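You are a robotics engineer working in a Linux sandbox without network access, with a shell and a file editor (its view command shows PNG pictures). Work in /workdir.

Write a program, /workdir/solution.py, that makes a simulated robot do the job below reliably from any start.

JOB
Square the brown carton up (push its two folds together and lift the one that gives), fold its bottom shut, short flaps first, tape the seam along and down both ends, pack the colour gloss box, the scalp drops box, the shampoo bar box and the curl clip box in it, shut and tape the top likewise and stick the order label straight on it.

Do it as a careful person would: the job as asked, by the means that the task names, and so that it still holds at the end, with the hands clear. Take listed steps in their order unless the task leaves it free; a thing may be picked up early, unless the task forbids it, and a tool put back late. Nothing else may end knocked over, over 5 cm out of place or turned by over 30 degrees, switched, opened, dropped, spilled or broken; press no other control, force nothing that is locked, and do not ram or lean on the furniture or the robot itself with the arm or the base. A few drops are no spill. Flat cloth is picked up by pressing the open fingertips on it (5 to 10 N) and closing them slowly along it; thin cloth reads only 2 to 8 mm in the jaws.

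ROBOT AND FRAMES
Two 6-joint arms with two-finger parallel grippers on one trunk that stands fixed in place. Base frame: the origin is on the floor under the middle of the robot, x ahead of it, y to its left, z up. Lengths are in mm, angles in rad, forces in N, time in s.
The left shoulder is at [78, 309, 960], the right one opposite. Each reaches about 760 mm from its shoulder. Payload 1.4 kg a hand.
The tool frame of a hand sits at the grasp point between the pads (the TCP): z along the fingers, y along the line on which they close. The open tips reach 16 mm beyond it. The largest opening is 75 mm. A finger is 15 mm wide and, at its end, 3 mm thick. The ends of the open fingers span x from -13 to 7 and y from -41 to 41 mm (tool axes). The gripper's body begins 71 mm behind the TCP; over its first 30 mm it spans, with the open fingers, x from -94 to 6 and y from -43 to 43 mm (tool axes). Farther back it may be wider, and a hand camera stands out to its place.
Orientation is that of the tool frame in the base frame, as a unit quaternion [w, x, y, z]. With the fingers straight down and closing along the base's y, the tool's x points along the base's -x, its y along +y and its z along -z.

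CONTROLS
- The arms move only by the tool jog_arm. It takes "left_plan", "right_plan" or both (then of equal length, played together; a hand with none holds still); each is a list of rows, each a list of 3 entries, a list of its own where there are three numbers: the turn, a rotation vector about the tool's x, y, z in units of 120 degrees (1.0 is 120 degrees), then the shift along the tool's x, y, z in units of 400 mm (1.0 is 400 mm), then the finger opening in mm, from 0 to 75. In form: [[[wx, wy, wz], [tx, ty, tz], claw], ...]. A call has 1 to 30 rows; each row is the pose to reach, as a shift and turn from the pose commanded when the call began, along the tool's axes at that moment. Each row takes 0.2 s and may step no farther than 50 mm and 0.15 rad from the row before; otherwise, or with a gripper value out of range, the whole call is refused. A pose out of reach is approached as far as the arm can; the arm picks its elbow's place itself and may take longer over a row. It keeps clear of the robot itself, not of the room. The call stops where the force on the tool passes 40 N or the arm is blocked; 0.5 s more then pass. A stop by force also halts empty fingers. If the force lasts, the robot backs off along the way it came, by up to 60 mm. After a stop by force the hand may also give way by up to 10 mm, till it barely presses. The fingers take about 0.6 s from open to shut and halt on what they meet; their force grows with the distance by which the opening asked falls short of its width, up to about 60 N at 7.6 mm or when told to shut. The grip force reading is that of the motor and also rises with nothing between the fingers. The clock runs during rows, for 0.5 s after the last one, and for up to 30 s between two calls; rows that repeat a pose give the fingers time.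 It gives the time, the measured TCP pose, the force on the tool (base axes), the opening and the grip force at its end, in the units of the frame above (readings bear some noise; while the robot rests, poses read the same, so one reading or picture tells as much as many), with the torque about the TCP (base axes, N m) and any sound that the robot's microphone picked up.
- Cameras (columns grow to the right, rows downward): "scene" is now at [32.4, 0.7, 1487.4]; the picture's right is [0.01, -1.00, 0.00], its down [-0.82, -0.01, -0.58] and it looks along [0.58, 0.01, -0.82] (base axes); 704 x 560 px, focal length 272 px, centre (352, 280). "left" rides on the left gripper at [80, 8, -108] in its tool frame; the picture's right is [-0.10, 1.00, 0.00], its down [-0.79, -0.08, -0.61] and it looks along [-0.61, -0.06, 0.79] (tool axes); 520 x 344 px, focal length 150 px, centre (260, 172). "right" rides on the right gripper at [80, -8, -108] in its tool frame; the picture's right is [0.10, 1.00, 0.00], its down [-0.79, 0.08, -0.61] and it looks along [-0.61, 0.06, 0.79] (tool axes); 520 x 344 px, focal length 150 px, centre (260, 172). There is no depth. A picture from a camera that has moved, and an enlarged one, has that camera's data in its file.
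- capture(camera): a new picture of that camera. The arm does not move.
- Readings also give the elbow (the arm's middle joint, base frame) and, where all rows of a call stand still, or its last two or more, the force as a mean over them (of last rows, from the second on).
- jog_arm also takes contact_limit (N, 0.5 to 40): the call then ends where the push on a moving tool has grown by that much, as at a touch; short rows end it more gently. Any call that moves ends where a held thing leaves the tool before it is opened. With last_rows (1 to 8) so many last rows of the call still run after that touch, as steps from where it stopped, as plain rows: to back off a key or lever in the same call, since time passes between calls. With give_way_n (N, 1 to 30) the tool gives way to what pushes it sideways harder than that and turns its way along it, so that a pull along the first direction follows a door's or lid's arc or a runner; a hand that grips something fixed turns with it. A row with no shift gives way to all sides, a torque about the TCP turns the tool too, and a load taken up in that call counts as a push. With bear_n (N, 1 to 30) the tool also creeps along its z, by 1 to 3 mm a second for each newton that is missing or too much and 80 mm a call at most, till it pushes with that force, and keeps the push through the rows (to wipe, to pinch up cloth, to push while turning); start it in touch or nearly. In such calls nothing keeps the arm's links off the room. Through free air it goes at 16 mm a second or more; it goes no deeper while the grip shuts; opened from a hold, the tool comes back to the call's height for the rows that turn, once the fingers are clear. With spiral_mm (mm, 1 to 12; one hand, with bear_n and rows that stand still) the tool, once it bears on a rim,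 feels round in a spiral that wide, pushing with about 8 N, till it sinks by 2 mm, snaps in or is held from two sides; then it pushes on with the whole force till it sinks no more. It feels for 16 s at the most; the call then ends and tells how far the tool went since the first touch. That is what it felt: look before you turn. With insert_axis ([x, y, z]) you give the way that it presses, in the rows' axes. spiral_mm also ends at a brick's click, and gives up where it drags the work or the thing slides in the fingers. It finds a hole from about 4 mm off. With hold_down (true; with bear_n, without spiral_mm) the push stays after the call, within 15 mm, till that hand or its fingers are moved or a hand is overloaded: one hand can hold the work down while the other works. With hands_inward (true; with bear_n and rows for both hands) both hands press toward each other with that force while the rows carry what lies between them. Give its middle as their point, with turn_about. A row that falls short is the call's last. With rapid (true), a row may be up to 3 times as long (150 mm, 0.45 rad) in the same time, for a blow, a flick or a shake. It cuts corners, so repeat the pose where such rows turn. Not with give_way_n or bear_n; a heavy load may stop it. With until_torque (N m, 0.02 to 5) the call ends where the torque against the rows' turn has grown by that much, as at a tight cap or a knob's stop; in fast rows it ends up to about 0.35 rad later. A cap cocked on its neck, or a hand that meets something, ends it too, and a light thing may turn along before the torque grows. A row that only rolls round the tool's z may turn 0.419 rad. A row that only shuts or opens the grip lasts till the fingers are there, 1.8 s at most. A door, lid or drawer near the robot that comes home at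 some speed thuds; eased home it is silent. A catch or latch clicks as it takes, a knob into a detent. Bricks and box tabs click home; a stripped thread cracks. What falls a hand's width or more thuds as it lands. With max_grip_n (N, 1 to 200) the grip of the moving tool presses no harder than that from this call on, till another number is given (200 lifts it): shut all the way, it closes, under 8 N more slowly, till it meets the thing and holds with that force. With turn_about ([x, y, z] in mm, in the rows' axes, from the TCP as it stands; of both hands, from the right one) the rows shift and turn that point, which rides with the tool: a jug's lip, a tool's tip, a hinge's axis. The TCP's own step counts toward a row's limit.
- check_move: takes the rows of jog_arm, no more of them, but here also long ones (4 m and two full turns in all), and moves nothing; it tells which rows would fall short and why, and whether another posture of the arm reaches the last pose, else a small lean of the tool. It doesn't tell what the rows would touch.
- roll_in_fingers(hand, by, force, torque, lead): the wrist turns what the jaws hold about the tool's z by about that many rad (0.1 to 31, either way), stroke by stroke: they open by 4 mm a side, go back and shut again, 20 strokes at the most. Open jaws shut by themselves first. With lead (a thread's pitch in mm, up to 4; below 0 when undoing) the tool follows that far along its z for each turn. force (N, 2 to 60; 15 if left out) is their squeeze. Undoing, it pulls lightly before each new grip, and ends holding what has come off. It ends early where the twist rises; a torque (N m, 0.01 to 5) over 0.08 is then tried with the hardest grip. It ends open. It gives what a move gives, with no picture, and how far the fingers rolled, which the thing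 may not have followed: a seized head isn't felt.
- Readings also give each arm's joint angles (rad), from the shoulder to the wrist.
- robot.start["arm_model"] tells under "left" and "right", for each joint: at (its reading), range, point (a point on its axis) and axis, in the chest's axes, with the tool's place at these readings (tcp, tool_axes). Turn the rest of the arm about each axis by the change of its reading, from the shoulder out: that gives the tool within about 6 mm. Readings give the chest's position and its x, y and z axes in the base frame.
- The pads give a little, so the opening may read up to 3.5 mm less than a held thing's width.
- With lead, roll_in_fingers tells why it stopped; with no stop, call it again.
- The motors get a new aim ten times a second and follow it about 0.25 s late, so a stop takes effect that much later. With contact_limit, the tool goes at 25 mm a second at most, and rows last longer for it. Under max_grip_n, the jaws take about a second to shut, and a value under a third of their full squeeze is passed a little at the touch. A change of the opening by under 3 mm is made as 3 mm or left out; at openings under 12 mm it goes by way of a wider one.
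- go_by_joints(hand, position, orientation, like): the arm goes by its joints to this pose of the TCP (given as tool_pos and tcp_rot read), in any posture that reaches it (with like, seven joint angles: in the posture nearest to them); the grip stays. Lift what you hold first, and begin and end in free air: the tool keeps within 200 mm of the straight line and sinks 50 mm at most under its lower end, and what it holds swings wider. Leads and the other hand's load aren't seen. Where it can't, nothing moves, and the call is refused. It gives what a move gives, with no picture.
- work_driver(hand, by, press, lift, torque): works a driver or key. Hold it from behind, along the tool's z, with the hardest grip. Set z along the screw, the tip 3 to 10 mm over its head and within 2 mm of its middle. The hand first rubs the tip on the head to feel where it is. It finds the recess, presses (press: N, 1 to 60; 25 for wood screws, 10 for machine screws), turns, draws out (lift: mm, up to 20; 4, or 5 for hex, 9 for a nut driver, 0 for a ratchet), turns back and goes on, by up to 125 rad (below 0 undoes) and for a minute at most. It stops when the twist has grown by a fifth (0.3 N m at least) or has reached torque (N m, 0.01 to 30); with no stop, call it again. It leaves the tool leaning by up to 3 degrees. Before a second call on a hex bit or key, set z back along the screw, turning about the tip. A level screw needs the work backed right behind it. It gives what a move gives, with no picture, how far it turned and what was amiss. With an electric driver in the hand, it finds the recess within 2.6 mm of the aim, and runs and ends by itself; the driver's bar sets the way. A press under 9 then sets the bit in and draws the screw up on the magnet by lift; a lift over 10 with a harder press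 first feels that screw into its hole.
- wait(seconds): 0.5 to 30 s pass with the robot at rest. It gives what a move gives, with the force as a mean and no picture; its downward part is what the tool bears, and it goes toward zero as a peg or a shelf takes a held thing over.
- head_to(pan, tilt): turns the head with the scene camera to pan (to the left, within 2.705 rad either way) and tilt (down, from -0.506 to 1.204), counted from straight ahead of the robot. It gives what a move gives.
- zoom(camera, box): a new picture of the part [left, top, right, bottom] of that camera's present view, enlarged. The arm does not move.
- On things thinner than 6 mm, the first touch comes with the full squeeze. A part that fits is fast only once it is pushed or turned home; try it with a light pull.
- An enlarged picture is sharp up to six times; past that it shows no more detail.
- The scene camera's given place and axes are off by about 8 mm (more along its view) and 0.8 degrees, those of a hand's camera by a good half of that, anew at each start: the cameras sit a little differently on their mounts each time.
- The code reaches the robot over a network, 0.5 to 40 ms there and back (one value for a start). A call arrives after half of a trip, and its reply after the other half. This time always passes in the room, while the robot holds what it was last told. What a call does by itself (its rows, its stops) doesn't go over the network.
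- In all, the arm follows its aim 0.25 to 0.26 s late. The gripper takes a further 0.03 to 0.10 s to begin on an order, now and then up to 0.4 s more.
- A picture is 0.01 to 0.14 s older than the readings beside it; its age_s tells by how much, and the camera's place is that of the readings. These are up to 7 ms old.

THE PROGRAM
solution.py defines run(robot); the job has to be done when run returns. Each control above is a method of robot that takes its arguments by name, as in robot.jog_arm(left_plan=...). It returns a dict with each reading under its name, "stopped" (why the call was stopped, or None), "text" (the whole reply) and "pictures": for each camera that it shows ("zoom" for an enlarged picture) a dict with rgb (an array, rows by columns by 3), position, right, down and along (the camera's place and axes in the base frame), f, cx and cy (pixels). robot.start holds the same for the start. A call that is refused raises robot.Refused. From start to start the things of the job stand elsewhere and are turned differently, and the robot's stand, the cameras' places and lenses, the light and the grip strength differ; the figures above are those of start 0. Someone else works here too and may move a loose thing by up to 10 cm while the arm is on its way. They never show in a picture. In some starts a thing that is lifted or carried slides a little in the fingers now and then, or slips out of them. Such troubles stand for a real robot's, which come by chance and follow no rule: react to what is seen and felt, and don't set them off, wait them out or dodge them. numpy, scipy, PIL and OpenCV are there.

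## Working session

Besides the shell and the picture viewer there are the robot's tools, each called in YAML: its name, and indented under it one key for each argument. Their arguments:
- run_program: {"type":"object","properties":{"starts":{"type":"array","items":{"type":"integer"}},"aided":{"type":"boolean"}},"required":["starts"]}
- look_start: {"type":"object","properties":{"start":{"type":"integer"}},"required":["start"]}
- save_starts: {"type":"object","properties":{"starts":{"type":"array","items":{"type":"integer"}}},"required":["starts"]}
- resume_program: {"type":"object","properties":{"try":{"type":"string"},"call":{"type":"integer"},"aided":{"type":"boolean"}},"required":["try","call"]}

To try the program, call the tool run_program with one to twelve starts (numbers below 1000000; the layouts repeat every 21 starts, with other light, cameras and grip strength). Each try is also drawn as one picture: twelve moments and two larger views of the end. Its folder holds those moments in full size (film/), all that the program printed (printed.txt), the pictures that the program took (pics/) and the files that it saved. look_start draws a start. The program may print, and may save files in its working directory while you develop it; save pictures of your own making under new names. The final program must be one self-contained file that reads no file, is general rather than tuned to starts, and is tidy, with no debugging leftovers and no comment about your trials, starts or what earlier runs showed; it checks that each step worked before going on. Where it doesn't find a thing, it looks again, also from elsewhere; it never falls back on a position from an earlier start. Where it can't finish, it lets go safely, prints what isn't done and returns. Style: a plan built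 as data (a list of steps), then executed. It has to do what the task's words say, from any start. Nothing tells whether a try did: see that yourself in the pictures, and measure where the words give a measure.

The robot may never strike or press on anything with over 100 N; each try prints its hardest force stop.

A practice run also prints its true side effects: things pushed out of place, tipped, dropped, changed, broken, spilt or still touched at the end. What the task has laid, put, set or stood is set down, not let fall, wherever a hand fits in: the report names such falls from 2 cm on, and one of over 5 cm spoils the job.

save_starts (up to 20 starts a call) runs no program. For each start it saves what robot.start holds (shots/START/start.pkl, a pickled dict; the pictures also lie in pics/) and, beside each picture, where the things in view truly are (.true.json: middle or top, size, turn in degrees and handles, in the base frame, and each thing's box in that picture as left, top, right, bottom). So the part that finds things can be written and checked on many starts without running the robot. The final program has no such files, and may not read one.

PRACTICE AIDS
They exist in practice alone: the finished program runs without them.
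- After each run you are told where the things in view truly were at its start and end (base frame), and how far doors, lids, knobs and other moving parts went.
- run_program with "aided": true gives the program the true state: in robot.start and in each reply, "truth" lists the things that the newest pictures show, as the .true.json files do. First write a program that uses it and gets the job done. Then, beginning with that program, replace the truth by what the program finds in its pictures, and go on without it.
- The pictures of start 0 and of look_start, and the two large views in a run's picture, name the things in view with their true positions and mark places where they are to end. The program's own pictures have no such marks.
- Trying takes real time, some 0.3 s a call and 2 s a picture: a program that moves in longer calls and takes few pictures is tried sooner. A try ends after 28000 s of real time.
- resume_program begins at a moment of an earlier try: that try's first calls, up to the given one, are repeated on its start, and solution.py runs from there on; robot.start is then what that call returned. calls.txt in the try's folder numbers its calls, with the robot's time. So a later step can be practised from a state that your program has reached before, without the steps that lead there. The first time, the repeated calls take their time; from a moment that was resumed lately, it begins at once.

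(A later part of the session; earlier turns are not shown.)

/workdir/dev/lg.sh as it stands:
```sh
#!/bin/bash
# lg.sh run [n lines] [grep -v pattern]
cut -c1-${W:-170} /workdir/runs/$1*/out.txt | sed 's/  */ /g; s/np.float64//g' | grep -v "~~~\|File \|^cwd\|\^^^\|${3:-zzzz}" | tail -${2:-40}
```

```bash
cd /workdir; W=230 dev/lg.sh 087_start6 600 | awk '/== stand/{f=1} f' | grep -v "trace" | head -50; cat runs/087_start6/printed.txt
```

```text
== stand done #274 t=526.3 cpu=5.1
 seen #275 [ 429.8 -146.8 864. ] psi=105.1 ang=86.9 s=[0.52, 0.52] moved=[-0. 0.1] 0.0
 TRUE #275 [ 438.7 -144.4 864. ] psi=105.0 ang=87.0 up=[-0.1 -0.1] n=11
aim 0.29 [('l', (0.64), [0.2, -0.35, -0.91], [-0.46, 0.79, -0.41]), ('r', (0.55), [0.2, 0.35, -0.91], [-0.46, -0.79, -0.41])]
aim 0.29 [('l', (0.64), [0.2, -0.35, -0.91], [-0.46, 0.79, -0.41]), ('r', (0.55), [0.2, 0.35, -0.91], [-0.46, -0.79, -0.41])]
fold {'left': (('left', -1), 0.0), 'right': (('right', -1), 0.0)}
 near #283 t=546.5 l tip=[396.4 -25. 957.6] e=[-0.9 -3. 1.1] re=[-0.9 0.2 -0.6] w=0.0
 near #283 t=546.5 r tip=[ 458.8 -271.2 954.6] e=[-0.3 0.6 -1.7] re=[ 0.1 0.2 -0.1] w=0.0
 seen #313 [ 432.4 -144.7 864. ] psi=104.1 ang=87.2 rb=89 lb=89 s=[0.52, 0.52, 0.48, 0.47, 0.44] moved=[2.6 2.1] -1.0
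 TRUE #313 [ 442.4 -143.2 864. ] psi=103.7 ang=87.4 up=[-0. 0.] n=4
== short done #313 t=589.5 cpu=18.5
 seen #317 [ 432.3 -144.7 864. ] psi=104.0 ang=87.2 rb=89 lb=89 s=[0.52, 0.53, 0.52, 0.52, 0.53] moved=[-0.1 -0. ] -0.1
 TRUE #317 [ 442.4 -143.2 864. ] psi=103.7 ang=87.4 up=[-0. 0.] n=4
aim -0.08 [('l', 1.0, [0.72, -0.49, -0.5], [-0.66, -0.23, -0.72]), ('r', -0.08, [0.54, 0.68, -0.5], [0.82, -0.56, 0.13])]
aim -0.08 [('l', (-0.08), [0.13, -0.73, -0.67], [-0.54, -0.62, 0.57]), ('r', 1.0, [0.21, -0.0, -0.98], [-0.98, -0.0, -0.21])]
aim 0.51 [('l', (0.51), [0.13, -0.73, -0.67], [0.54, 0.62, -0.57]), ('r', (0.97), [0.54, 0.24, -0.81], [0.48, -0.87, 0.06])]
aim 0.75 [('l', (0.75), [0.72, -0.49, -0.5], [-0.13, 0.61, -0.78]), ('r', (0.79), [0.35, 0.2, -0.91], [0.04, -0.98, -0.2])]
aim 0.75 [('l', (0.75), [0.72, -0.49, -0.5], [-0.13, 0.61, -0.78]), ('r', (0.79), [0.35, 0.2, -0.91], [0.04, -0.98, -0.2])]
fold {'left': (('front', -1), 0.0), 'right': (('back', -1), 0.0)}
 near #330 t=658.5 l tip=[ 346. -163.1 895.8] e=[-0.3 -0.3 0.3] re=[-0. -0.1 -0.1] w=0.0
 near #330 t=658.5 r tip=[ 519.5 -122.8 966.8] e=[-0.9 0.7 1.3] re=[-0.2 0.1 0.2] w=0.0
 seen #356 [ 428.9 -148.4 864. ] psi=101.7 ang=87.0 rb=89 bb=51 lb=89 s=[0.51, 0.52, 0.52, 0.51, 0.52] moved=[-3.4 -3.7] -2.3
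 TRUE #356 [ 439.6 -146.7 864. ] psi=101.7 ang=87.4 rb=92 up=[ 0. -0.] n=5
aim 0.76 [('l', (0.8), [0.54, -0.68, -0.5], [0.24, 0.69, -0.68]), ('r', 0.76, [0.16, 0.13, -0.98], [-0.86, 0.5, -0.07])]
aim 0.49 [('l', (0.49), [0.06, -0.86, -0.5], [-0.47, 0.42, -0.78]), ('r', 1.0, [0.21, -0.0, -0.98], [-0.98, -0.0, -0.21])]
aim 0.76 [('l', (0.8), [0.54, -0.68, -0.5], [0.24, 0.69, -0.68]), ('r', 0.76, [0.16, 0.13, -0.98], [-0.86, 0.5, -0.07])]
fold {'left': (('front', -1), 0.0), 'right': (('back', -1), 0.0)}
 TEXT 361 left hand out of reach, approached as far as the arm can: row 1 (row 1: the arm would meet the other arm; short by 4.0 mm and 0.017 rad)
 near #365 t=739.2 l tip=[ 338.8 -163.2 945.5] e=[ -2.1 2. -19.1] re=[ 2.1 0.9 -0.2] w=0.0
 near #365 t=739.2 r tip=[ 515.5 -134.4 888.7] e=[ -2.4 -0. -10.1] re=[-0.3 1.1 0.2] w=0.0
 ?? near #365 l e=[ -2.1 2. -19.1] p=[ 330.3 -152.6 954. ] q=[1.14, 0.37, 1.85, -0.07, 1.78, -0.55] dq=[-0.1 -1.6 -0.8 0.2 0.1 0.1] cmd=[ 0.2 -3.7 -2.4 1.1 -0.9 -0.5] apart=31 trunk=65
 ?? near #365 r e=[ -2.4 -0. -10.1] p=[ 513.3 -136.5 904.4] q=[0.25, 0.9, 0.88, 1.19, 1.48, 0.78] dq=[-0.1 -0.7 -1. 0.6 -0. 0.1] cmd=[-0.3 -3.6 0.5 -0.7 0.7 1. ] apart=31 trunk=137
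 TEXT 389 right hand out of reach, approached as far as the arm can: row 3 (row 3: the arm would meet the other arm; short by 7.0 mm and 0.017 rad)
 ?? #390 l e=[ 288.8 -430. 13.8] p=[ 458.8 130. 1013.8] q=[0.32, 0.1, 1.76, 0.53, 1.34, -0.07] dq=[-84.7 6.5 -13.2 50.3 13.5 -2.6] cmd=[-85. 3.5 -15.5 51.8 12.6 -2.1] apart=347 trunk=179
 ?? #390 r e=[177.3 303.8 -97.5] p=[ 347.3 -256.2 902.5] q=[0.01, 0.28, 1.88, 0.99, 1.48, 0.72] dq=[-65.4 -4.1 -18.2 21.9 5.1 -46. ] cmd=[-65.7 -7. -17.7 21.1 5.9 -46.7] apart=347 trunk=175
 seen #397 [ 243.2 -100.1 864. ] psi=90.2 ang=88.4 fb=-6 rb=89 bb=74 lb=89 s=[0.11, 0.21, 0.2, 0.21, 0.2, 0.16, 0.41, 0.43, 0.41, 0.42] moved=[-185.8 48.3] -11.6
 TRUE #397 [ 258.7 -103.6 797.2] psi=81.6 ang=88.4 rb=91 up=[-31.6 7.5] n=3
aim 1.0 [('l', 1.0, [-0.1, -0.18, -0.98], [-0.86, -0.48, 0.18]), ('r', 1.0, [-0.06, 0.58, -0.81], [-1.0, -0.02, 0.06])]
aim 1.0 [('l', 1.0, [-0.1, -0.18, -0.98], [-0.86, -0.48, 0.18]), ('r', 1.0, [-0.06, 0.58, -0.81], [-1.0, -0.02, 0.06])]
fold {'left': (('front', -1), 0.0), 'right': (('back', -1), 0.0)}
 near #405 t=843.7 l tip=[ 144. -100.1 963.8] e=[ 0.9 -0.1 -0.3] re=[-0. -0.1 0.1] w=0.0
 near #405 t=843.7 r tip=[ 333. -100.5 898.8] e=[0.3 1.1 0.9] re=[ 0.2 0. -0.2] w=0.0
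 seen #431 [ 242.6 -101.2 864. ] psi=90.3 ang=87.8 fb=-5 rb=89 bb=74 lb=89 s=[0.36, 0.36, 0.33, 0.36, 0.3, 0.44, 0.45, 0.44, 0.45, 0.45] moved=[-0.6 -1.1] 0.1
 TRUE #431 [ 258.5 -104.4 796.4] psi=81.7 ang=87.8 rb=91 up=[-31.7 7.4] n=3
aim 1.0 [('l', 1.0, [-0.1, -0.18, -0.98], [-0.86, -0.48, 0.18]), ('r', 1.0, [-0.06, 0.58, -0.81], [-1.0, -0.02, 0.06])]
aim 1.0 [('l', 1.0, [-0.1, -0.18, -0.98], [-0.86, -0.48, 0.18]), ('r', 1.0, [-0.06, 0.58, -0.81], [-1.0, -0.02, 0.06])]
fold {'left': (('front', -1), 0.0), 'right': (('back', -1), 0.0)}
 near #440 t=938.3 l tip=[ 143.6 -102. 964.4] e=[ 0.3 -1.5 0.1] re=[-0.2 -0.1 -0. ] w=0.0
 near #440 t=938.3 r tip=[ 332.8 -102.6 898.5] e=[0.7 0.7 0.6] re=[ 0. -0.3 0.1] w=0.0
 seen #466 [ 242.2 -101.7 864. ] psi=90.2 ang=87.6 fb=-5 rb=89 bb=74 lb=89 s=[0.36, 0.36, 0.32, 0.38, 0.3, 0.45, 0.45, 0.45, 0.45, 0.45] moved=[-0.5 -0.5] -0.1
room: the colour gloss box is no longer where it was
long: the long flaps do not fold
long: the long flaps do not fold
long: the long flaps do not fold
long: the long flaps do not fold
failed in long
```

```bash
cd /workdir; W=230 dev/lg.sh 087_start1 600 | awk '/== room/{f=1} f' | grep -v "trace [0-9]*[13579] " | head -90; cat runs/087_start1/printed.txt
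```

```text
stand: the carton has fallen back
long: no way to fold the flaps
long: no way to fold the flaps
long: no way to fold the flaps
long: no way to fold the flaps
failed in long
```

```bash
cd /workdir; grep -h "TEXT" runs/0[78]*/out.txt | sed 's/TEXT [0-9]* //; s/short by.*//' | sort | uniq -c | sort -rn | head -30; W=230 dev/lg.sh 087_start1/ 600 | awk '/== room/{f=1} f' | grep -v "trace [0-9]*[13579] " | head -70
```

```text
     22   left hand out of reach, approached as far as the arm can: row 1 (row 1: the arm would meet the other arm; 
      9   right hand out of reach, approached as far as the arm can: row 1 (row 1: the arm would meet the other arm; 
      7   left hand out of reach, approached as far as the arm can: row 2 (row 2: the arm would meet the other arm; 
      4   right hand out of reach, approached as far as the arm can: row 2 (row 2: the arm would meet the other arm; 
      3   heard: thud
      2   right hand out of reach, approached as far as the arm can: row 3 (row 3: the arm would meet the other arm; 
      2   left hand out of reach, approached as far as the arm can: row 7 (row 7: the arm would meet the robot's body; 
      1   right hand out of reach, approached as far as the arm can: row 16 (row 16: the arm would meet the other arm; 
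      1   right hand out of reach, approached as far as the arm can: row 13 (row 13: the arm would meet the other arm; 
      1   right hand out of reach, approached as far as the arm can: row 12 (row 12: the arm would meet the other arm; 
      1   left hand out of reach, approached as far as the arm can: row 5 (row 5: the arm would meet the other arm; 
      1   left hand out of reach, approached as far as the arm can: row 10 (row 10: the arm would meet the robot's body; cut: '/workdir/runs/087_start1/*/out.txt': No such file or directory
```

```bash
cd /workdir; sed -i 's#runs/$1\*/out.txt#runs/$1/out.txt#' dev/lg.sh; sed -i 's#^cut -c1-${W:-170} /workdir/runs/$1/out.txt#d=$(ls -d /workdir/runs/$1 2>/dev/null || ls -d /workdir/runs/$1* | head -1); cut -c1-${W:-170} $d/out.txt#' dev/lg.sh; cat dev/lg.sh; W=200 dev/lg.sh 087_start1 900 | awk '/== room/{f=1} f' | grep -v "trace [0-9]*[13579] " | head -75
```

```text
#!/bin/bash
# lg.sh run [n lines] [grep -v pattern]
d=$(ls -d /workdir/runs/$1 2>/dev/null || ls -d /workdir/runs/$1* | head -1); cut -c1-${W:-170} $d/out.txt | sed 's/  */ /g; s/np.float64//g' | grep -v "~~~\|File \|^cwd\|\^^^\|${3:-zzzz}" | tail -${2:-40}
== room done #132 t=245.8 cpu=3.7
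 seen #133 [ 403.6 -141.9 744.9] psi=113.7 ang=1.1 s=[0.58, 0.58, 0.58, 0.59, 0.58, 0.23, 0.23, 0.3] moved=[0.8 0.8] 0.2
 TRUE #133 [ 397.5 -146.8 747.8] psi=113.4 ang=1.1 up=[-3.6 0.6] n=4
 seen #134 [ 403.6 -141.9 744.9] psi=113.7 ang=1.1 s=[0.59, 0.58] moved=[0. 0.] 0.0
 TRUE #134 [ 397.5 -146.8 747.8] psi=113.4 ang=1.1 up=[-3.6 0.6] n=4
lay [ 403.6 -141.9 113.7] -> [ 413.6 -111.9 75. ] 0.77
aim 1.0 [('l', 1.0, [0.0, 0.0, -1.0], [-1.0, 0.0, 0.0]), ('r', 1.0, [0.0, 0.0, -1.0], [-1.0, 0.0, 0.0])]
 press #141 t=273.6 l tip=[354.3 -37.5 751.1] e=[-0.5 -0.9 3.1] re=[-0. 0.1 0. ] w=0.0
 press #141 t=273.6 r tip=[ 445.9 -248.8 748.1] e=[-1.5 -1.6 0.2] re=[-0.1 0. -0.1] w=0.0
 slid #142 t=278.0 l tip=[444.5 -4.7 750.1] e=[ 3.3 -3.9 2.1] re=[-0.3 -1. -0.3] w=0.0
 slid #142 t=278.0 r tip=[ 386.2 -222.8 750.2] e=[ 4.6 -0.2 2.3] re=[ 1. -1. -0.3] w=0.0
 seen #145 [ 416.5 -120.3 744.9] psi=75.6 ang=1.1 s=[0.55, 0.56] moved=[ 2.9 -8.4] 0.6
 TRUE #145 [ 410.7 -125.5 746.5] psi=75.3 ang=2.0 up=[0. 0.1] n=10
 ?? #150 l e=[ 3.2 -7.5 3.3] p=[301.6 -20.1 765.5] q=[1.11, 0.52, 2.39, -0.47, 1.81, -0.68] dq=[-0.1 -0.3 0.6 1.4 -0.2 0. ] cmd=[-0.7 1.2 -0.9 -1.6 -0.8 0.8] apart=233 trunk=26
 table #151 t=292.0 l tip=[306.7 -21.5 743.8] e=[ 0.5 -1.6 3.6] re=[-1.1 -0.5 0. ] w=0.0
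 press #160 t=303.3 l tip=[322.5 -25.6 748.2] e=[ 0.9 -1.8 1.2] re=[-0.9 -0.5 -0.1] w=0.0
 ?? #162 r e=[-5.6 1.6 -1.4] p=[ 359.2 -319.9 763.1] q=[-0.3, 0.61, 2.06, 0.51, 1.13, -0.05] dq=[ 0.1 -0.1 -0.7 -0.2 0. -0.2] cmd=[-0.3 1.1 -0.9 1.2 -1. -1.1] apart=239 trunk=88
 touch #164 t=308.9 r tip=[ 370.7 -301.7 737.4] e=[-1.6 -9.7 3.5] re=[-1.2 0.8 -0.7] w=0.0
 lift #165 t=313.7 r tip=[ 381.4 -287.4 789.6] e=[ 6. -5.4 -0.7] re=[-1.7 -1.9 0.2] w=0.0
 seen #166 [ 425.5 -109.7 769.2] psi=74.3 ang=20.0 s=[0.47, 0.47, 0.48] moved=[7.7 5.3] -1.3
 TRUE #166 [ 420.1 -115.1 774.7] psi=74.5 ang=20.6 up=[-2.2 0.6] n=10
 over #168 t=324.7 r tip=[426.4 -79.1 817.4] e=[-1.3 -2.9 2.4] re=[0.3 0.5 0.1] w=0.0
 seen #172 [445.3 -40. 818.5] psi=74.8 ang=91.4 s=[0.63, 0.65, 0.32, 0.31, 0.3, 0.52, 0.52, 0.62] moved=[10.8 10.2] -0.8
 TRUE #172 [441.2 -45. 818.7] psi=74.8 ang=91.1 up=[ 0.1 -0. ] n=10
== square done #172 t=338.1 cpu=24.7
 seen #173 [445.2 -40.2 818.5] psi=74.8 ang=91.6 s=[0.65, 0.64] moved=[-0.1 -0.2] 0.0
 TRUE #173 [441.2 -45. 818.7] psi=74.8 ang=91.1 up=[ 0.1 -0. ] n=10
hold right (-50, -40, 1) [ 418.8 -150. 105. ] 0.62
 clamped #180 t=366.8 r tip=[384.8 42.5 906. ] e=[2.9 1. 1.6] re=[-0.1 0.2 -0. ] w=3.6
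 led #181 t=371.4 r tip=[ 481.2 -75.7 1012.1] e=[20.7 -1. 24.3] re=[ 0.5 -10.8 0.5] w=3.6
 ?? led #181 r e=[20.7 -1. 24.3] p=[ 479.3 -86.4 1023.8] q=[0.18, 0.48, 1.34, 1.0, 0.88, 1.44] dq=[ 0.3 2.5 1.2 6.1 -1.2 1.4] cmd=[-0.2 3.3 0.2 8.5 -2. 0.6] apart=487 trunk=162
 set #183 t=375.2 r tip=[515.7 -68. 995.8] e=[35.2 1.4 50.8] re=[ 2.8 -18.1 1.1] w=4.8
 ?? set #183 r e=[35.2 1.4 50.8] p=[ 514.7 -78.5 1007.8] q=[0.18, 0.72, 1.02, 1.17, 0.88, 1.44] dq=[ 0.5 4.7 3.1 9.1 -0.5 2.2] cmd=[ 0.7 5.5 3.5 11.5 -1.2 3.3] apart=506 trunk=145
 ?? #184 r e=[18.2 0.7 37.4] p=[497.7 -79.2 994.4] q=[0.18, 0.74, 1.03, 1.26, 0.86, 1.45] dq=[0.5 3.3 2.3 3.9 0.9 1.5] cmd=[0.7 4.1 2.7 6.2 0.1 2.6] apart=507 trunk=143
 !! reach right -0.09
 ?? #185 r e=[25.3 2.1 9.5] p=[ 513.9 -111.9 1008.6] q=[0.11, 0.84, 0.8, 1.46, 0.87, 1.38] dq=[ 0.3 1.5 -0.3 8.7 0.7 -0.2] cmd=[-0.2 2.3 -1.3 2.6 1.6 -1. ] apart=530 trunk=135
 seen #186 [545.7 85.6 818.1] psi=82.4 ang=84.2 s=[0.14, 0.27, 0.42] moved=[126.9 235.6] -22.6
 TRUE #186 [ 516.2 -121.8 882.6] psi=108.0 ang=64.8 bb=15 rb=-4 up=[-16.3 -8.8] n=11
MISHAP stand the carton has fallen back # 186
 seen #198 [ 421.4 -217.7 814.3] psi=148.7 ang=70.7 s=[0.17, 0.2, 0.25, 0.47] moved=[-124.3 -303.3] 66.3
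 TRUE #198 [ 416.1 -225.8 813.5] psi=148.4 ang=68.9 bb=10 up=[-0.1 -0.1] n=6
hold right (0, -10, 1) [ 418.8 -150. 95. ] 0.4
 !! reach right -0.12
 ?? #199 r e=[ 13.3 -12.2 -22. ] p=[ 381.9 -388. 882.6] q=[-0.7, 0.87, 1.52, 1.48, 0.43, -0.88] dq=[-0. 0. 0.8 9. -0.5 -0.7] cmd=[ 0.4 1.3 -0.4 1.1 -1.5 -1.4] apart=616 trunk=95
 clamped #203 t=419.4 r tip=[ 397.8 -294.4 899. ] e=[-1.4 2.3 3.7] re=[ 0.8 0.7 -0.3] w=3.0
 led #204 t=424.6 r tip=[ 477.1 -169. 976.5] e=[ 2.3 -1.6 -5.8] re=[-0.5 -0.2 0.4] w=3.0
 set #206 t=427.9 r tip=[ 493.6 -163.2 943.3] e=[0.5 2.4 2.1] re=[ 0. -0.3 0.1] w=3.0
 !! reach right -0.15
 ?? #208 r e=[42.7 7.9 2.3] p=[ 536.8 -170. 1013.5] q=[0.12, 0.75, 0.72, 1.48, 1.39, 1.6] dq=[-0.3 -0.3 0. 10.9 0.1 0.2] cmd=[-0.6 1.5 -0.9 1.4 -1. -0.9] apart=526 trunk=143
 seen #209 [ 423.9 -164.1 864. ] psi=94.9 ang=80.7 s=[0.57, 0.57, 0.23] moved=[ 5.1 -14.1] -0.1
 TRUE #209 [ 417.7 -168.5 864. ] psi=94.9 ang=80.6 up=[ 0. -0.] n=11
== stand done #209 t=430.3 cpu=25.9
 seen #210 [ 423.9 -163.9 864. ] psi=94.9 ang=80.6 s=[0.58, 0.57] moved=[-0. 0.2] 0.0
 TRUE #210 [ 417.7 -168.5 864. ] psi=94.9 ang=80.6 up=[ 0. -0.] n=11
aim 0.41 [('l', (0.65), [-0.0, -0.41, -0.91], [0.0, 0.91, -0.41]), ('r', (0.42), [0.2, 0.35, -0.91], [0.04, -0.94, -0.35])]
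aim 0.41 [('l', (0.65), [-0.0, -0.41, -0.91], [0.0, 0.91, -0.41]), ('r', (0.42), [0.2, 0.35, -0.91], [0.04, -0.94, -0.35])]
fold {'left': (('left', -1), 0.0), 'right': (('right', -1), 0.0)}
 !! reach right -0.14
 near #219 t=455.9 l tip=[415.5 -35.3 956.2] e=[-0.8 0.3 -0.1] re=[0.2 0.2 0. ] w=0.0
 near #219 t=455.9 r tip=[ 432.6 -291.4 956.9] e=[0.3 1. 0.2] re=[-0.1 -0.1 0.2] w=0.0
 trace 2 f=1.1 lag=-3 l a=18 e=[ 1. -2. 1.] o=[-1. 1. -1.] r a=18 e=[0. 2. 1.] o=[0. 0. 1.]
 trace 4 f=0.9 lag=4 l a=36 e=[2. 2. 3.] o=[-3. 2. -4.] r a=36 e=[-0. -1. -0.] o=[-1. 0. 1.]
 trace 6 f=1.4 lag=-5 l a=54 e=[-2. 3. -4.] o=[ 1. -0. -1.] r a=54 e=[-4. -1. -5.] o=[2. 3. 2.]
 trace 8 f=1.3 lag=2 l a=72 e=[1. 2. 3.] o=[ 2. -5. -2.] r a=72 e=[-2. -4. -4.] o=[2. 7. 6.]
 trace 10 f=1.6 lag=14 l a=90 e=[0. 6. 8.] o=[ 1. -13. -4.] r a=90 e=[ 2. -2. 6.] o=[-0. 11. 9.]
 trace 10 f=2.2 lag=15 l a=90 e=[1. 6. 8.] o=[ 1. -17. -4.] r a=90 e=[ 2. -2. 6.] o=[-2. 12. 10.]
 !! reach left -0.02
 trace 10 f=2.7 lag=14 l a=90 e=[-2. 2. 8.] o=[ 2. -19. -5.] r a=90 e=[-2. -6. 6.] o=[ 0. 17. 10.]
 !! reach left -0.09
 TEXT 234 left hand out of reach, approached as far as the arm can: row 1 (row 1: the arm would meet the other arm; short by 15.0 mm and 0.035 rad)
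 trace 10 f=3.3 lag=7 l a=90 e=[-2. 3. 4.] o=[ 3. -19. -5.] r a=90 e=[-1. -6. 3.] o=[ 1. 18. 9.]
 !! reach left -0.1
 TEXT 235 right hand out of reach, approached as far as the arm can: row 1 (row 1: the arm would meet the other arm; short by 6.0 mm and 0.017 rad)
 trace 10 f=3.5 lag=2 l a=90 e=[-3. 7. -1.] o=[ 4. -19. -3.] r a=90 e=[-1. -7. 3.] o=[ 1. 19. 7.]
 !! reach left -0.08
```

```bash
cd /workdir; W=200 dev/lg.sh 087_start1 900 | awk '/== room/{f=1} f' | grep -v "trace [0-9]*[13579] " | sed -n 76,110p; W=200 dev/lg.sh 087_start1 900 | awk '/== room/{exit} 1' | tail -32
```

```text
 !! reach left 0.04
 seen #259 [ 409.8 -176.6 864. ] psi=138.2 ang=70.5 fb=-7 rb=59 bb=20 lb=59 s=[0.17, 0.31, 0.31, 0.3, 0.29, 0.24, 0.45, 0.41, 0.41, 0.44] moved=[-14.1 -12.7] 43.3
 TRUE #259 [ 404. -185.7 863.6] psi=130.2 ang=70.5 fb=-8 rb=7 up=[ 1.1 -0.4] n=5
== short done #259 t=518.6 cpu=68.3
 seen #263 [ 478.1 -235.1 864. ] psi=139.0 ang=66.0 fb=-10 rb=59 bb=19 lb=59 s=[0.41, 0.43, 0.44, 0.45, 0.43] moved=[ 68.4 -58.5] 0.8
 TRUE #263 [ 404.4 -188.9 863.7] psi=131.9 ang=66.0 fb=-8 rb=7 up=[ 0.8 -0.3] n=5
aim -0.12 [('l', -0.07, [0.32, -0.81, -0.5], [0.93, 0.17, 0.32]), ('r', -0.12, [0.0, 0.41, -0.91], [0.5, 0.79, 0.35])]
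aim 0.68 [('l', 0.68, [0.32, -0.81, -0.5], [-0.72, 0.14, -0.68]), ('r', 1.0, [0.21, -0.0, -0.98], [-0.49, 0.87, -0.1])]
aim 0.25 [('l', (0.25), [0.72, -0.49, -0.5], [-0.13, 0.61, -0.78]), ('r', (0.93), [0.39, 0.44, -0.81], [-0.09, 0.89, 0.44])]
aim -0.04 [('l', -0.04, [0.37, -0.64, -0.67], [0.92, 0.14, 0.37]), ('r', 0.51, [0.21, -0.0, -0.98], [0.0, 1.0, 0.0])]
aim 0.68 [('l', 0.68, [0.32, -0.81, -0.5], [-0.72, 0.14, -0.68]), ('r', 1.0, [0.21, -0.0, -0.98], [-0.49, 0.87, -0.1])]
fold {'left': (('back', -1), 0.0), 'right': (('front', -1), 0.0)}
 near #272 t=587.8 l tip=[ 556.9 -192.8 897.5] e=[-0.8 1.4 -1.5] re=[0.3 0.2 0. ] w=0.0
 near #272 t=587.8 r tip=[ 395.6 -286.9 960.2] e=[-1.1 -0.1 -1.3] re=[-0.4 0.1 -0.2] w=0.0
 trace 2 f=0.5 lag=-14 l a=0 e=[-2. -9. 15.] o=[ 2. 3. -6.] r a=8 e=[ 4. 4. -0.] o=[ 1. 4. -4.]
 trace 4 f=0.5 lag=-6 l a=0 e=[ 2. -4. 13.] o=[ 2. 1. -2.] r a=26 e=[ 2. 4. -1.] o=[ 1. 1. -5.]
 trace 6 f=0.5 lag=1 l a=0 e=[ 1. -4. 17.] o=[ 2. 3. -2.] r a=44 e=[-0. 2. 7.] o=[ 1. -2. -11.]
 trace 8 f=0.5 lag=-8 l a=0 e=[ -2. 3. -10.] o=[ 1. -1. 2.] r a=62 e=[ -2. -1. -10.] o=[ 4. -1. -4.]
 trace 10 f=0.5 lag=0 l a=0 e=[ -2. 4. -19.] o=[-2. -4. 6.] r a=80 e=[-0. -1. -2.] o=[4. 2. 1.]
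 trace 12 f=0.5 lag=1 l a=0 e=[ -2. 4. -19.] o=[-3. -5. 10.] r a=90 e=[-0. 1. -1.] o=[6. 3. 2.]
 seen #300 [ 492.4 -234.1 864. ] psi=127.4 ang=59.8 fb=51 rb=59 bb=11 lb=59 s=[0.35, 0.33, 0.33, 0.33, 0.31, 0.36, 0.4, 0.4, 0.41, 0.41] moved=[14.3 1. ] -11.6
 TRUE #300 [ 442.2 -204.2 864. ] psi=130.3 ang=59.8 fb=-5 rb=4 up=[ 0.1 -0.1] n=4
aim -0.04 [('l', (-0.04), [0.54, -0.68, -0.5], [-0.61, -0.72, 0.32]), ('r', 1.0, [0.35, 0.2, -0.91], [-0.04, 0.98, 0.2])]
aim -0.01 [('l', -0.01, [-0.13, -0.73, -0.67], [-0.45, -0.56, 0.7]), ('r', (0.52), [0.41, -0.0, -0.91], [-0.79, -0.5, -0.35])]
MISHAP long no way to fold the flaps # 300
 seen #311 [ 448. -203.1 864. ] psi=132.4 ang=53.9 fb=-6 rb=59 lb=59 s=[0.34, 0.34, 0.35, 0.36, 0.49] moved=[-44.4 31. ] 5.0
 TRUE #311 [ 441.6 -207. 864. ] psi=133.7 ang=53.9 fb=-5 up=[-0. -0.] n=3
aim -0.09 [('l', -0.09, [0.32, -0.81, -0.5], [0.93, 0.17, 0.32]), ('r', -0.01, [0.16, -0.13, -0.98], [-0.85, 0.49, -0.2])]
aim 0.29 [('l', 0.29, [0.13, -0.73, -0.67], [-0.54, -0.62, 0.57]), ('r', (0.89), [0.0, 0.41, -0.91], [-0.5, 0.79, 0.35])]
aim 0.16 [('l', (0.16), [0.06, -0.86, -0.5], [0.53, 0.45, -0.72]), ('r', (0.32), [0.35, 0.2, -0.91], [-0.04, 0.98, 0.2])]
aim -0.01 [('l', -0.01, [0.57, -0.48, -0.67], [0.81, 0.16, 0.57]), ('r', (0.07), [0.21, -0.0, -0.98], [0.0, 1.0, 0.0])]
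aim 0.29 [('l', 0.29, [0.13, -0.73, -0.67], [-0.54, -0.62, 0.57]), ('r', (0.89), [0.0, 0.41, -0.91], [-0.5, 0.79, 0.35])]
fold {'left': (('back', -1), 0.0), 'right': (('front', -1), 0.0)}
 ?? #317 l e=[-1.3 1.5 -7.2] p=[ 542.6 -162.9 900.6] q=[0.58, 1.32, 0.4, 0.79, 1.0, 1.83] dq=[ 0. -0.5 -0.1 -0.5 -0.1 0. ] cmd=[-0.4 -1.8 2.2 -1.9 0.9 0.7] apart=138 trunk=80
 near #320 t=715.1 l tip=[ 538.4 -189.7 912.2] e=[ 3.1 -3.2 14.8] re=[-1.1 -1.8 0. ] w=0.0
met [ 885 363 135 841 1759 1770 1250 1243 218 504 1286 1434 369 1074 1326 1419 1052 1632 1994 1553 1899 664 1244]
rises [-4.7 -3.8 -1.8 -3.2 0.2]
 confirm [ 601.4 -108.6 -0.2] 0.65
 confirm [ 823.6 -133.7 0.1] 1.07
 confirm [635.8 176.3 6.6] 1.31
 confirm [ 491.7 -398.4 17.2] 0.8
 confirm [539.5 219.4 -12.1] 1.28
 confirm [354.6 224.2 86.3] 1.15
 confirm [428.8 144.4 -3.4] 1.1
 confirm [340.1 333.6 72.9] 1.2
 confirm [ 402.8 -142.6 113.5] 0.83
== survey done #98 t=164.2 cpu=40.6
spots [ 418.8 -150. ] [ 380. -103.5] lane 126.94376698306775
 confirm [539.5 219.4 -12.1] 1.26
 confirm [355.4 223.6 86.3] 1.07
 confirm [428.8 145. -3.3] 1.08
 confirm [341. 332.7 72.9] 1.23
carry shampoo bar box left [ 0. 0. 16.] [0.0, 0.0, -1.0] [428.8 145. -3.3] -> [393.8 421.9 110.1]
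 confirm [427.1 143. -3.2 -2.7] 1.17
 down #114 t=220.4 l tip=[427.5 142.2 752.1] e=[ 0.5 -0.7 -0.3] re=[-0.2 -0.1 0. ] w=75.0
 shut #115 t=223.0 l tip=[423.8 145.1 750.9] e=[-3.1 1.9 -1.5] re=[ 0.6 0.4 -0.2] w=49.1
 lift #116 t=224.7 l tip=[423.2 146.9 806.6] e=[-3.6 3.7 -5.8] re=[0.6 0.9 0.4] w=49.1
 reseat [-1.3 -3.4 -0.6] [ 0.1 2.9 -0.2] 1.19
 true ([395.0, 415.0, 812.0], -70.0, 2) est [395.5 418.5 811.1] was [393.8 421.5 810.5]
 lower #124 t=236.4 l tip=[390.7 420.4 806.4] e=[-0.9 -0.8 -1.5] re=[ 0. 0. -0.2] w=49.1
 lower #127 t=240.6 l tip=[395.1 423.2 760.2] e=[3.4 1.9 1.3] re=[ 0.2 -0.4 0. ] w=49.1
 set #128 t=241.9 l tip=[387.8 421.4 753.8] e=[-3.7 0.2 0.9] re=[-0. 0.5 0.3] w=49.1
 free #130 t=244.8 l tip=[391.5 422.2 777.4] e=[-0.1 0.9 -0.4] re=[ 0.2 -0.1 0. ] w=61.0
 confirm [391.6 418.3 110.2] 1.05
```

View /workdir/runs/087_start1/film.png

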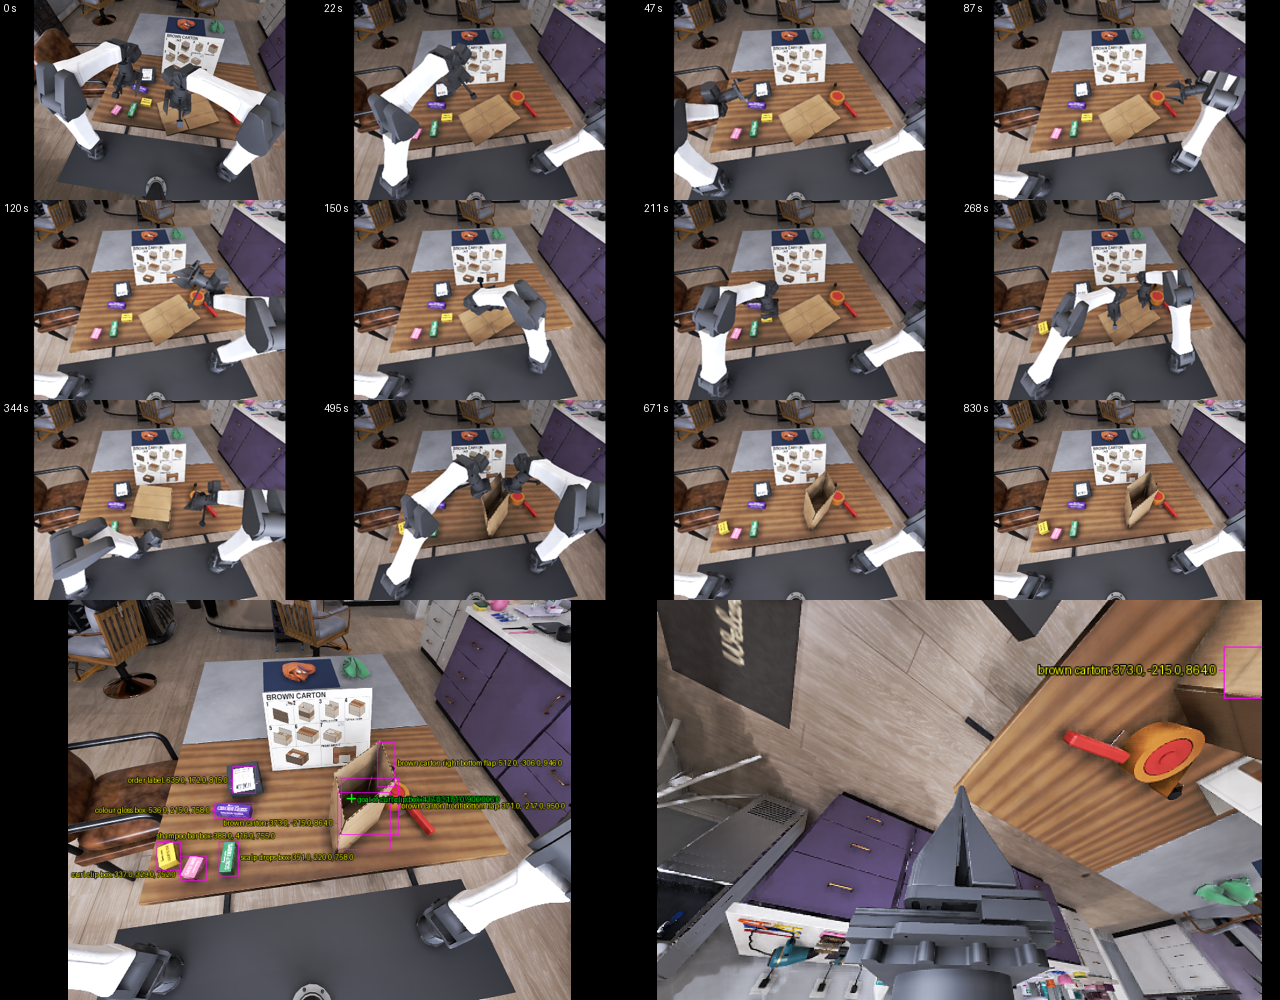

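```bash
cd /workdir; W=170 dev/lg.sh 087_start2 900 "aim\|confirm" | awk '/== short/{f=1} f' | grep -v "trace [0-9]*[13579] " | head -90
```

```text
== short done #291 t=555.6 cpu=17.7
 seen #295 [ 425.5 -128.2 864. ] psi=102.8 ang=87.8 rb=89 lb=89 s=[0.57, 0.58, 0.57, 0.57, 0.57] moved=[-0.2 -0.1] 0.1
 TRUE #295 [ 433.6 -130. 864. ] psi=103.1 ang=87.5 up=[-0. -0.] n=3
fold {'left': (('front', -1), 0.0), 'right': (('back', -1), 0.0)}
 near #307 t=622.5 l tip=[ 337.4 -145.1 893.6] e=[-1.2 3.1 -4. ] re=[ 0.9 0.2 -0. ] w=0.0
 near #307 t=622.5 r tip=[ 516.1 -111.8 962. ] e=[ 0. -0.4 -2.9] re=[-0.1 0.3 -0.2] w=0.0
 ?? near #307 l e=[-1.2 3.1 -4. ] p=[ 326. -137.4 901.8] q=[1.22, 0.52, 1.87, -0.19, 2.1, -0.63] dq=[-0. -0.1 -0.5 -0.4 -0.1 0.1] cmd=[ 0.3 1.5 0.8 1.1 0.8 -0.5
 trace 2 f=1.4 lag=1 l a=0 e=[-3. 0. -1.] o=[ 4. -1. 4.] r a=16 e=[-2. -0. -1.] o=[ 3. 1. -0.]
 trace 4 f=1.6 lag=9 l a=0 e=[-3. 1. -3.] o=[ 3. -3. 7.] r a=34 e=[7. 1. 1.] o=[1. 0. 1.]
 trace 4 f=1.9 lag=5 l a=0 e=[-2. 1. -0.] o=[ 3. -4. 8.] r a=34 e=[ 4. -1. -0.] o=[-1. 1. 2.]
 trace 6 f=2.1 lag=3 l a=0 e=[-2. -0. 1.] o=[ 6. -4. 8.] r a=52 e=[ 2. 0. -1.] o=[-2. 1. 7.]
 trace 8 f=2.3 lag=1 l a=0 e=[-1. -1. -1.] o=[ 7. -3. 8.] r a=70 e=[-2. -0. -0.] o=[-2. 1. 9.]
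 trace 10 f=2.4 lag=2 l a=0 e=[-1. -3. 2.] o=[7. 1. 5.] r a=88 e=[ 4. -3. 0.] o=[-4. 4. 10.]
 trace 12 f=2.6 lag=4 l a=0 e=[-1. -2. 2.] o=[5. 3. 3.] r a=90 e=[ 1. -2. 2.] o=[-6. 7. 9.]
 no route left [(0, 17), (38, 174)] 1 10 [1.24, 0.52, 1.87, -0.19, 2.12, -0.61] [-1.13, 0.21, 1.52, 1.41, 1.57, -0.09]
 no route left [(0, 17), (38, 174)] 1 10 [1.24, 0.52, 1.87, -0.19, 2.12, -0.61] [-1.13, 0.21, 1.52, 1.41, 1.57, -0.09]
 seen #332 [ 422.1 -128.6 864. ] psi=101.5 ang=88.2 rb=89 bb=52 lb=89 s=[0.58, 0.58, 0.59, 0.59, 0.58] moved=[-3.5 -0.5] -1.3
 TRUE #332 [ 430.5 -130.8 864. ] psi=101.8 ang=88.0 up=[-0. -0.] n=3
fold {'left': (('front', -1), 0.0), 'right': (('back', -1), 0.0)}
 near #341 t=699.9 l tip=[ 329.7 -149.4 958.6] e=[-0.1 -1.1 -0.2] re=[-0.1 0.1 -0.1] w=0.0
 near #341 t=699.9 r tip=[ 513. -118.8 896.8] e=[-0.3 1.3 -0.2] re=[ 0.1 -0.1 0.3] w=0.0
 trace 2 f=1.2 lag=8 l a=16 e=[-5. -6. 3.] o=[3. 3. 1.] r a=0 e=[ 2. -1. -2.] o=[3. 1. 2.]
 trace 2 f=1.5 lag=7 l a=16 e=[-2. -3. 4.] o=[ 2. 5. -1.] r a=0 e=[ 3. 2. -2.] o=[ 4. -0. 3.]
 trace 2 f=1.8 lag=6 l a=16 e=[-2. -1. 4.] o=[ 2. 6. -3.] r a=0 e=[2. 1. 0.] o=[ 4. -1. 3.]
 trace 2 f=2.0 lag=4 l a=16 e=[-3. -1. -1.] o=[ 3. 6. -2.] r a=0 e=[ 2. -1. 1.] o=[5. 0. 2.]
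 trace 4 f=2.1 lag=-2 l a=34 e=[-3. 3. -7.] o=[7. 2. 7.] r a=0 e=[-0. -0. -0.] o=[3. 0. 3.]
 trace 6 f=2.1 lag=7 l a=52 e=[-9. -1. -5.] o=[13. 1. 15.] r a=0 e=[6. 0. 1.] o=[-0. 1. 2.]
 trace 6 f=2.4 lag=8 l a=52 e=[-8. -1. -4.] o=[13. 1. 15.] r a=0 e=[6. 0. 1.] o=[-2. 1. 1.]
 trace 6 f=2.7 lag=7 l a=52 e=[-8. -1. -4.] o=[13. 1. 15.] r a=0 e=[5. 1. 1.] o=[-3. 1. 0.]
 trace 6 f=3.0 lag=6 l a=52 e=[-9. -1. -4.] o=[13. 1. 15.] r a=0 e=[4. 1. 1.] o=[-4. 1. -0.]
 trace 6 f=3.2 lag=-26 l a=52 e=[10. 19. -8.] o=[ 11. -11. 12.] r a=0 e=[-11. -4. 1.] o=[-5. 2. -1.]
 trace 8 f=0.5 lag=-34 l a=70 e=[ 21. 20. -10.] o=[ -4. -19. 2.] r a=0 e=[-14. -14. 2.] o=[-11. 14. 2.]
 trace 10 f=0.5 lag=-3 l a=88 e=[ 2. -12. 7.] o=[-7. -4. -8.] r a=0 e=[-10. 4. -0.] o=[2. 1. 2.]
 trace 12 f=0.7 lag=8 l a=90 e=[-3. -5. 6.] o=[ -5. 7. -13.] r a=0 e=[ 2. -0. 0.] o=[7. 2. 2.]
 trace 12 f=1.1 lag=6 l a=90 e=[-3. -5. 4.] o=[ -3. 10. -14.] r a=0 e=[ 2. -1. 1.] o=[8. 3. 1.]
 seen #371 [ 362.7 -152.8 864. ] psi=87.9 ang=88.7 fb=44 rb=89 bb=41 lb=89 s=[0.29, 0.63, 0.41, 0.64, 0.41] moved=[-59.3 -24.1] -13.5
 TRUE #371 [ 370.8 -154.2 864.5] psi=88.4 ang=89.1 rb=89 fb=44 up=[-0.4 -0.2] n=5
fold {'left': (('front', -1), 0.0), 'right': (('back', -1), 0.0)}
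 ?? #380 r e=[ 0. -1. -4.6] p=[ 424.4 -164. 977.5] q=[0.25, 0.36, 1.43, 1.07, 1.27, -0.23] dq=[ 0.2 -0.8 0.1 -0.2 0.2 0.1] cmd=[ 0.3 1.2 0.8 -1.3 -0.9 0.9] ap
 near #383 t=787.3 l tip=[ 271.6 -145.2 894.4] e=[-0.9 2.3 -2.4] re=[ 0.6 -0. -0.1] w=0.0
 near #383 t=787.3 r tip=[ 411.9 -157.7 955.9] e=[-4.3 -0.7 -1.6] re=[-0.2 0.9 0.3] w=0.0
 ?? near #383 r e=[-4.3 -0.7 -1.6] p=[ 408.8 -163.3 970.6] q=[0.26, 0.3, 1.54, 1.02, 1.28, -0.22] dq=[-0.1 0.1 -0.3 -0.7 0.1 0.2] cmd=[ 0.6 -1.6 0.9 1.2 0.8 1. ]
 trace 2 f=0.8 lag=-6 l a=0 e=[ 2. -2. 3.] o=[ 2. 2. -5.] r a=59 e=[-2. -1. -3.] o=[2. 0. 1.]
 trace 4 f=0.5 lag=0 l a=0 e=[ 2. -3. -1.] o=[-0. 6. -5.] r a=77 e=[ 2. -1. 2.] o=[ 0. 3. -1.]
 trace 6 f=0.5 lag=1 l a=0 e=[ 1. 4. -2.] o=[-2. 4. -3.] r a=90 e=[2. 1. 2.] o=[-3. 1. -3.]
 seen #400 [ 363.9 -150.2 864. ] psi=88.1 ang=91.1 fb=44 rb=89 bb=53 lb=89 s=[0.6, 0.6, 0.6, 0.6, 0.6] moved=[1.2 2.6] 0.2
 TRUE #400 [ 373. -152.1 864.5] psi=88.2 ang=91.0 rb=89 fb=44 up=[-0.4 -0.2] n=5
== long done #400 t=816.9 cpu=73.0
 seen #401 [ 363.9 -150. 864. ] psi=88.1 ang=91.1 fb=44 rb=89 bb=53 lb=89 s=[0.61, 0.61, 0.56, 0.45] moved=[-0.1 0.2] 0.0
 TRUE #401 [ 373. -152.1 864.5] psi=88.2 ang=91.0 rb=89 fb=44 up=[-0.4 -0.2] n=5
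 near #407 t=843.9 l tip=[366.1 -26. 882.8] e=[ 1.1 -1. -1.2] re=[-0.1 -0.1 0.1] w=0.0
 near #407 t=843.9 r tip=[ 362. -274.4 884.1] e=[-0.5 -0.2 -0.5] re=[-0. 0.6 -0. ] w=0.0
 seen #413 [ 411.8 -155.4 864. ] psi=102.0 ang=92.6 fb=44 rb=89 bb=53 lb=89 s=[0.6, 0.6] moved=[-8. -5.4] -3.0
 TRUE #413 [ 420. -156.7 864. ] psi=102.4 ang=92.4 rb=89 lb=91 bb=53 fb=44 up=[-0. -0.] n=11
carry tape gun right [-50. -17.5 -4. ] [0.34, 0.0, -0.94] [ 455.1 -486.4 -1.1] -> [ 455.1 -486.4 40. ]
 down #428 t=876.2 r tip=[ 413.8 -497.1 749.4] e=[-2. 1.5 -2.3] re=[0.4 0.2 0. ] w=65.8
 shut #429 t=878.7 r tip=[ 413.7 -498.6 750.8] e=[-2.1 0.1 -0.9] re=[-0. 0.3 -0.2] w=21.9
 lift #430 t=880.5 r tip=[ 421.6 -499.4 816. ] e=[ 5.4 -0.7 4.1] re=[-0.2 -1.3 0.4] w=27.8
 ?? #434 r e=[ 5.5 -0.1 3.8] p=[ 431.9 -533.4 822.9] q=[-0.59, 0.71, 1.49, 0.83, 1.23, -1.28] dq=[-0.2 0.4 0.2 0.6 0.5 0.2] cmd=[-0.6 1.3 -0. 2.2 -0.3 -0.7] a
 lower #436 t=888.5 r tip=[ 434. -529.9 805.9] e=[ 3.2 -0.2 1.8] re=[ 0.5 -1.1 -0. ] w=21.8
 lower #439 t=892.7 r tip=[ 440.7 -530.4 767.7] e=[ 9.4 -0.6 12.4] re=[ 0.1 -2.7 0.2] w=21.8
 ?? lower #439 r e=[ 9.4 -0.6 12.4] p=[ 435.8 -533.9 782.5] q=[-0.6, 0.78, 1.54, 0.68, 1.21, -1.28] dq=[0. 1.5 0.2 0.4 1.6 0.1] cmd=[ 0.4 3. 2.3 -1. 1.7 -0.7] apa
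 set #440 t=894.0 r tip=[ 439.7 -530.3 766.4] e=[ 8.4 -0.6 17.2] re=[ 0.2 -2.8 0.1] w=21.8
 free #443 t=898.5 r tip=[ 416.8 -522.7 767.6] e=[-13.1 6.9 -6.3] re=[0.5 2.6 0.2] w=61.8
 ?? free #443 r e=[-13.1 6.9 -6.3] p=[ 413.3 -526.3 782.8] q=[-0.59, 0.77, 1.56, 0.76, 1.26, -1.28] dq=[-0.2 0.2 -2. -0.7 -1.1 0.1] cmd=[ 0.2 -1.9 0.9 -1.1 1.1 
 down #456 t=918.3 r tip=[ 442.8 -528.6 757.1] e=[ 0.9 -0.5 1. ] re=[-0.4 -0.2 0.1] w=65.8
 shut #457 t=920.8 r tip=[ 441.9 -527.3 756.1] e=[ 0.1 0.7 -0. ] re=[0.1 0.1 0.2] w=21.8
 lift #458 t=922.8 r tip=[ 441.8 -525.8 816. ] e=[-0.1 2.3 -0.2] re=[ 0. -0.1 0.3] w=21.8
 shut #464 t=937.3 l tip=[394.1 -91.1 921.7] e=[-4.1 0.8 7. ] re=[0. 0.3 0.1] w=39.0
 seen #465 [ 393.7 -158.3 864. ] psi=105.1 ang=90.2 fb=90 rb=90 bb=90 lb=90 s=[0.33, 0.42] moved=[-18.1 -2.9] 3.0
 TRUE #465 [ 401.9 -160. 864. ] psi=105.4 ang=89.9 lb=91 bb=90 fb=50 rb=90 bt=-2 up=[0. 0.] n=10
 reseat [-1.1 0.4 1.6] [0.1 0.2 0.1] 0.78
 true ([479.0, -431.0, 944.0], 103.0, 91) est [ 467.4 -429.8 943.4] was [ 465.9 -430.3 942.7]
 near #473 t=952.1 r tip=[ 478.7 -413.9 986.3] e=[ 0.5 -0.1 -2.1] re=[0.1 0.2 0.1] w=21.8
 roll #474 t=953.6 r tip=[ 475.1 -406.2 991.6] e=[-0.7 -1.9 3. ] re=[-1. -1. -0.1] w=21.8
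 roll #475 t=957.8 r tip=[ 476.6 -404.2 1041.9] e=[0.8 0.1 3.3] re=[-1.5 -1.2 -0.2] w=21.8
 roll #476 t=962.9 r tip=[ 450.2 -335.6 1082.1] e=[-13.8 26.5 -2.3] re=[7.5 3.8 3.7] w=21.8
 roller 42.88307692568184 21.438838392674143
 roll #477 t=966.9 r tip=[ 440.4 -304.6 1091.1] e=[-12.6 16.9 -10.7] re=[4.7 4.1 2.2] w=21.8
 roll #478 t=972.6 r tip=[ 416.2 -204.2 1107.6] e=[ -0.6 -17.5 -5.8] re=[-4.7 0.7 -2.6] w=21.8
 roll #483 t=986.9 r tip=[ 389.1 -85.9 1104.5] e=[-0.5 -1.2 -6.2] re=[-1. 0.6 -0.3] w=21.8
 reseat [-0.3 0.2 -0.2] [ 0.1 0.7 -0. ] 0.76
 true ([473.0, -484.0, 826.0], 38.0, 1) est [ 464.7 -485.8 829.9] was [ 464.9 -485.5 829.2]
 lower #493 t=1008.2 r tip=[ 443.2 -529.1 815.3] e=[ 1.1 -2.5 2.5] re=[-0.2 -0.3 -0.3] w=21.8
 lower #494 t=1010.1 r tip=[ 442.5 -525.3 764. ] e=[0.4 1.2 0.2] re=[0.1 0. 0.2] w=21.8
 set #495 t=1011.5 r tip=[ 440.1 -525.6 756. ] e=[-2. 0.7 -1.8] re=[0.7 0.1 0. ] w=21.8
 free #497 t=1014.6 r tip=[ 442.6 -526.5 783.8] e=[0.5 0. 1. ] re=[-0.2 -0.2 -0. ] w=61.8
 seen #502 [396.1 -38.4 864. ] psi=87.0 ang=87.8 fb=52 rb=90 bb=52 lb=90 s=[0.12, 0.42, 0.51] moved=[ 2.4 120. ] -18.1
 TRUE #502 [404.5 -40.2 864. ] psi=87.5 ang=87.8 up=[-0. -0.] n=2
 tape [0.05, -0.01, -0.04, -0.03, -0.02, -0.02, -0.01, -0.15, -0.18, -0.2, -0.18, -0.17, -0.19]
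```

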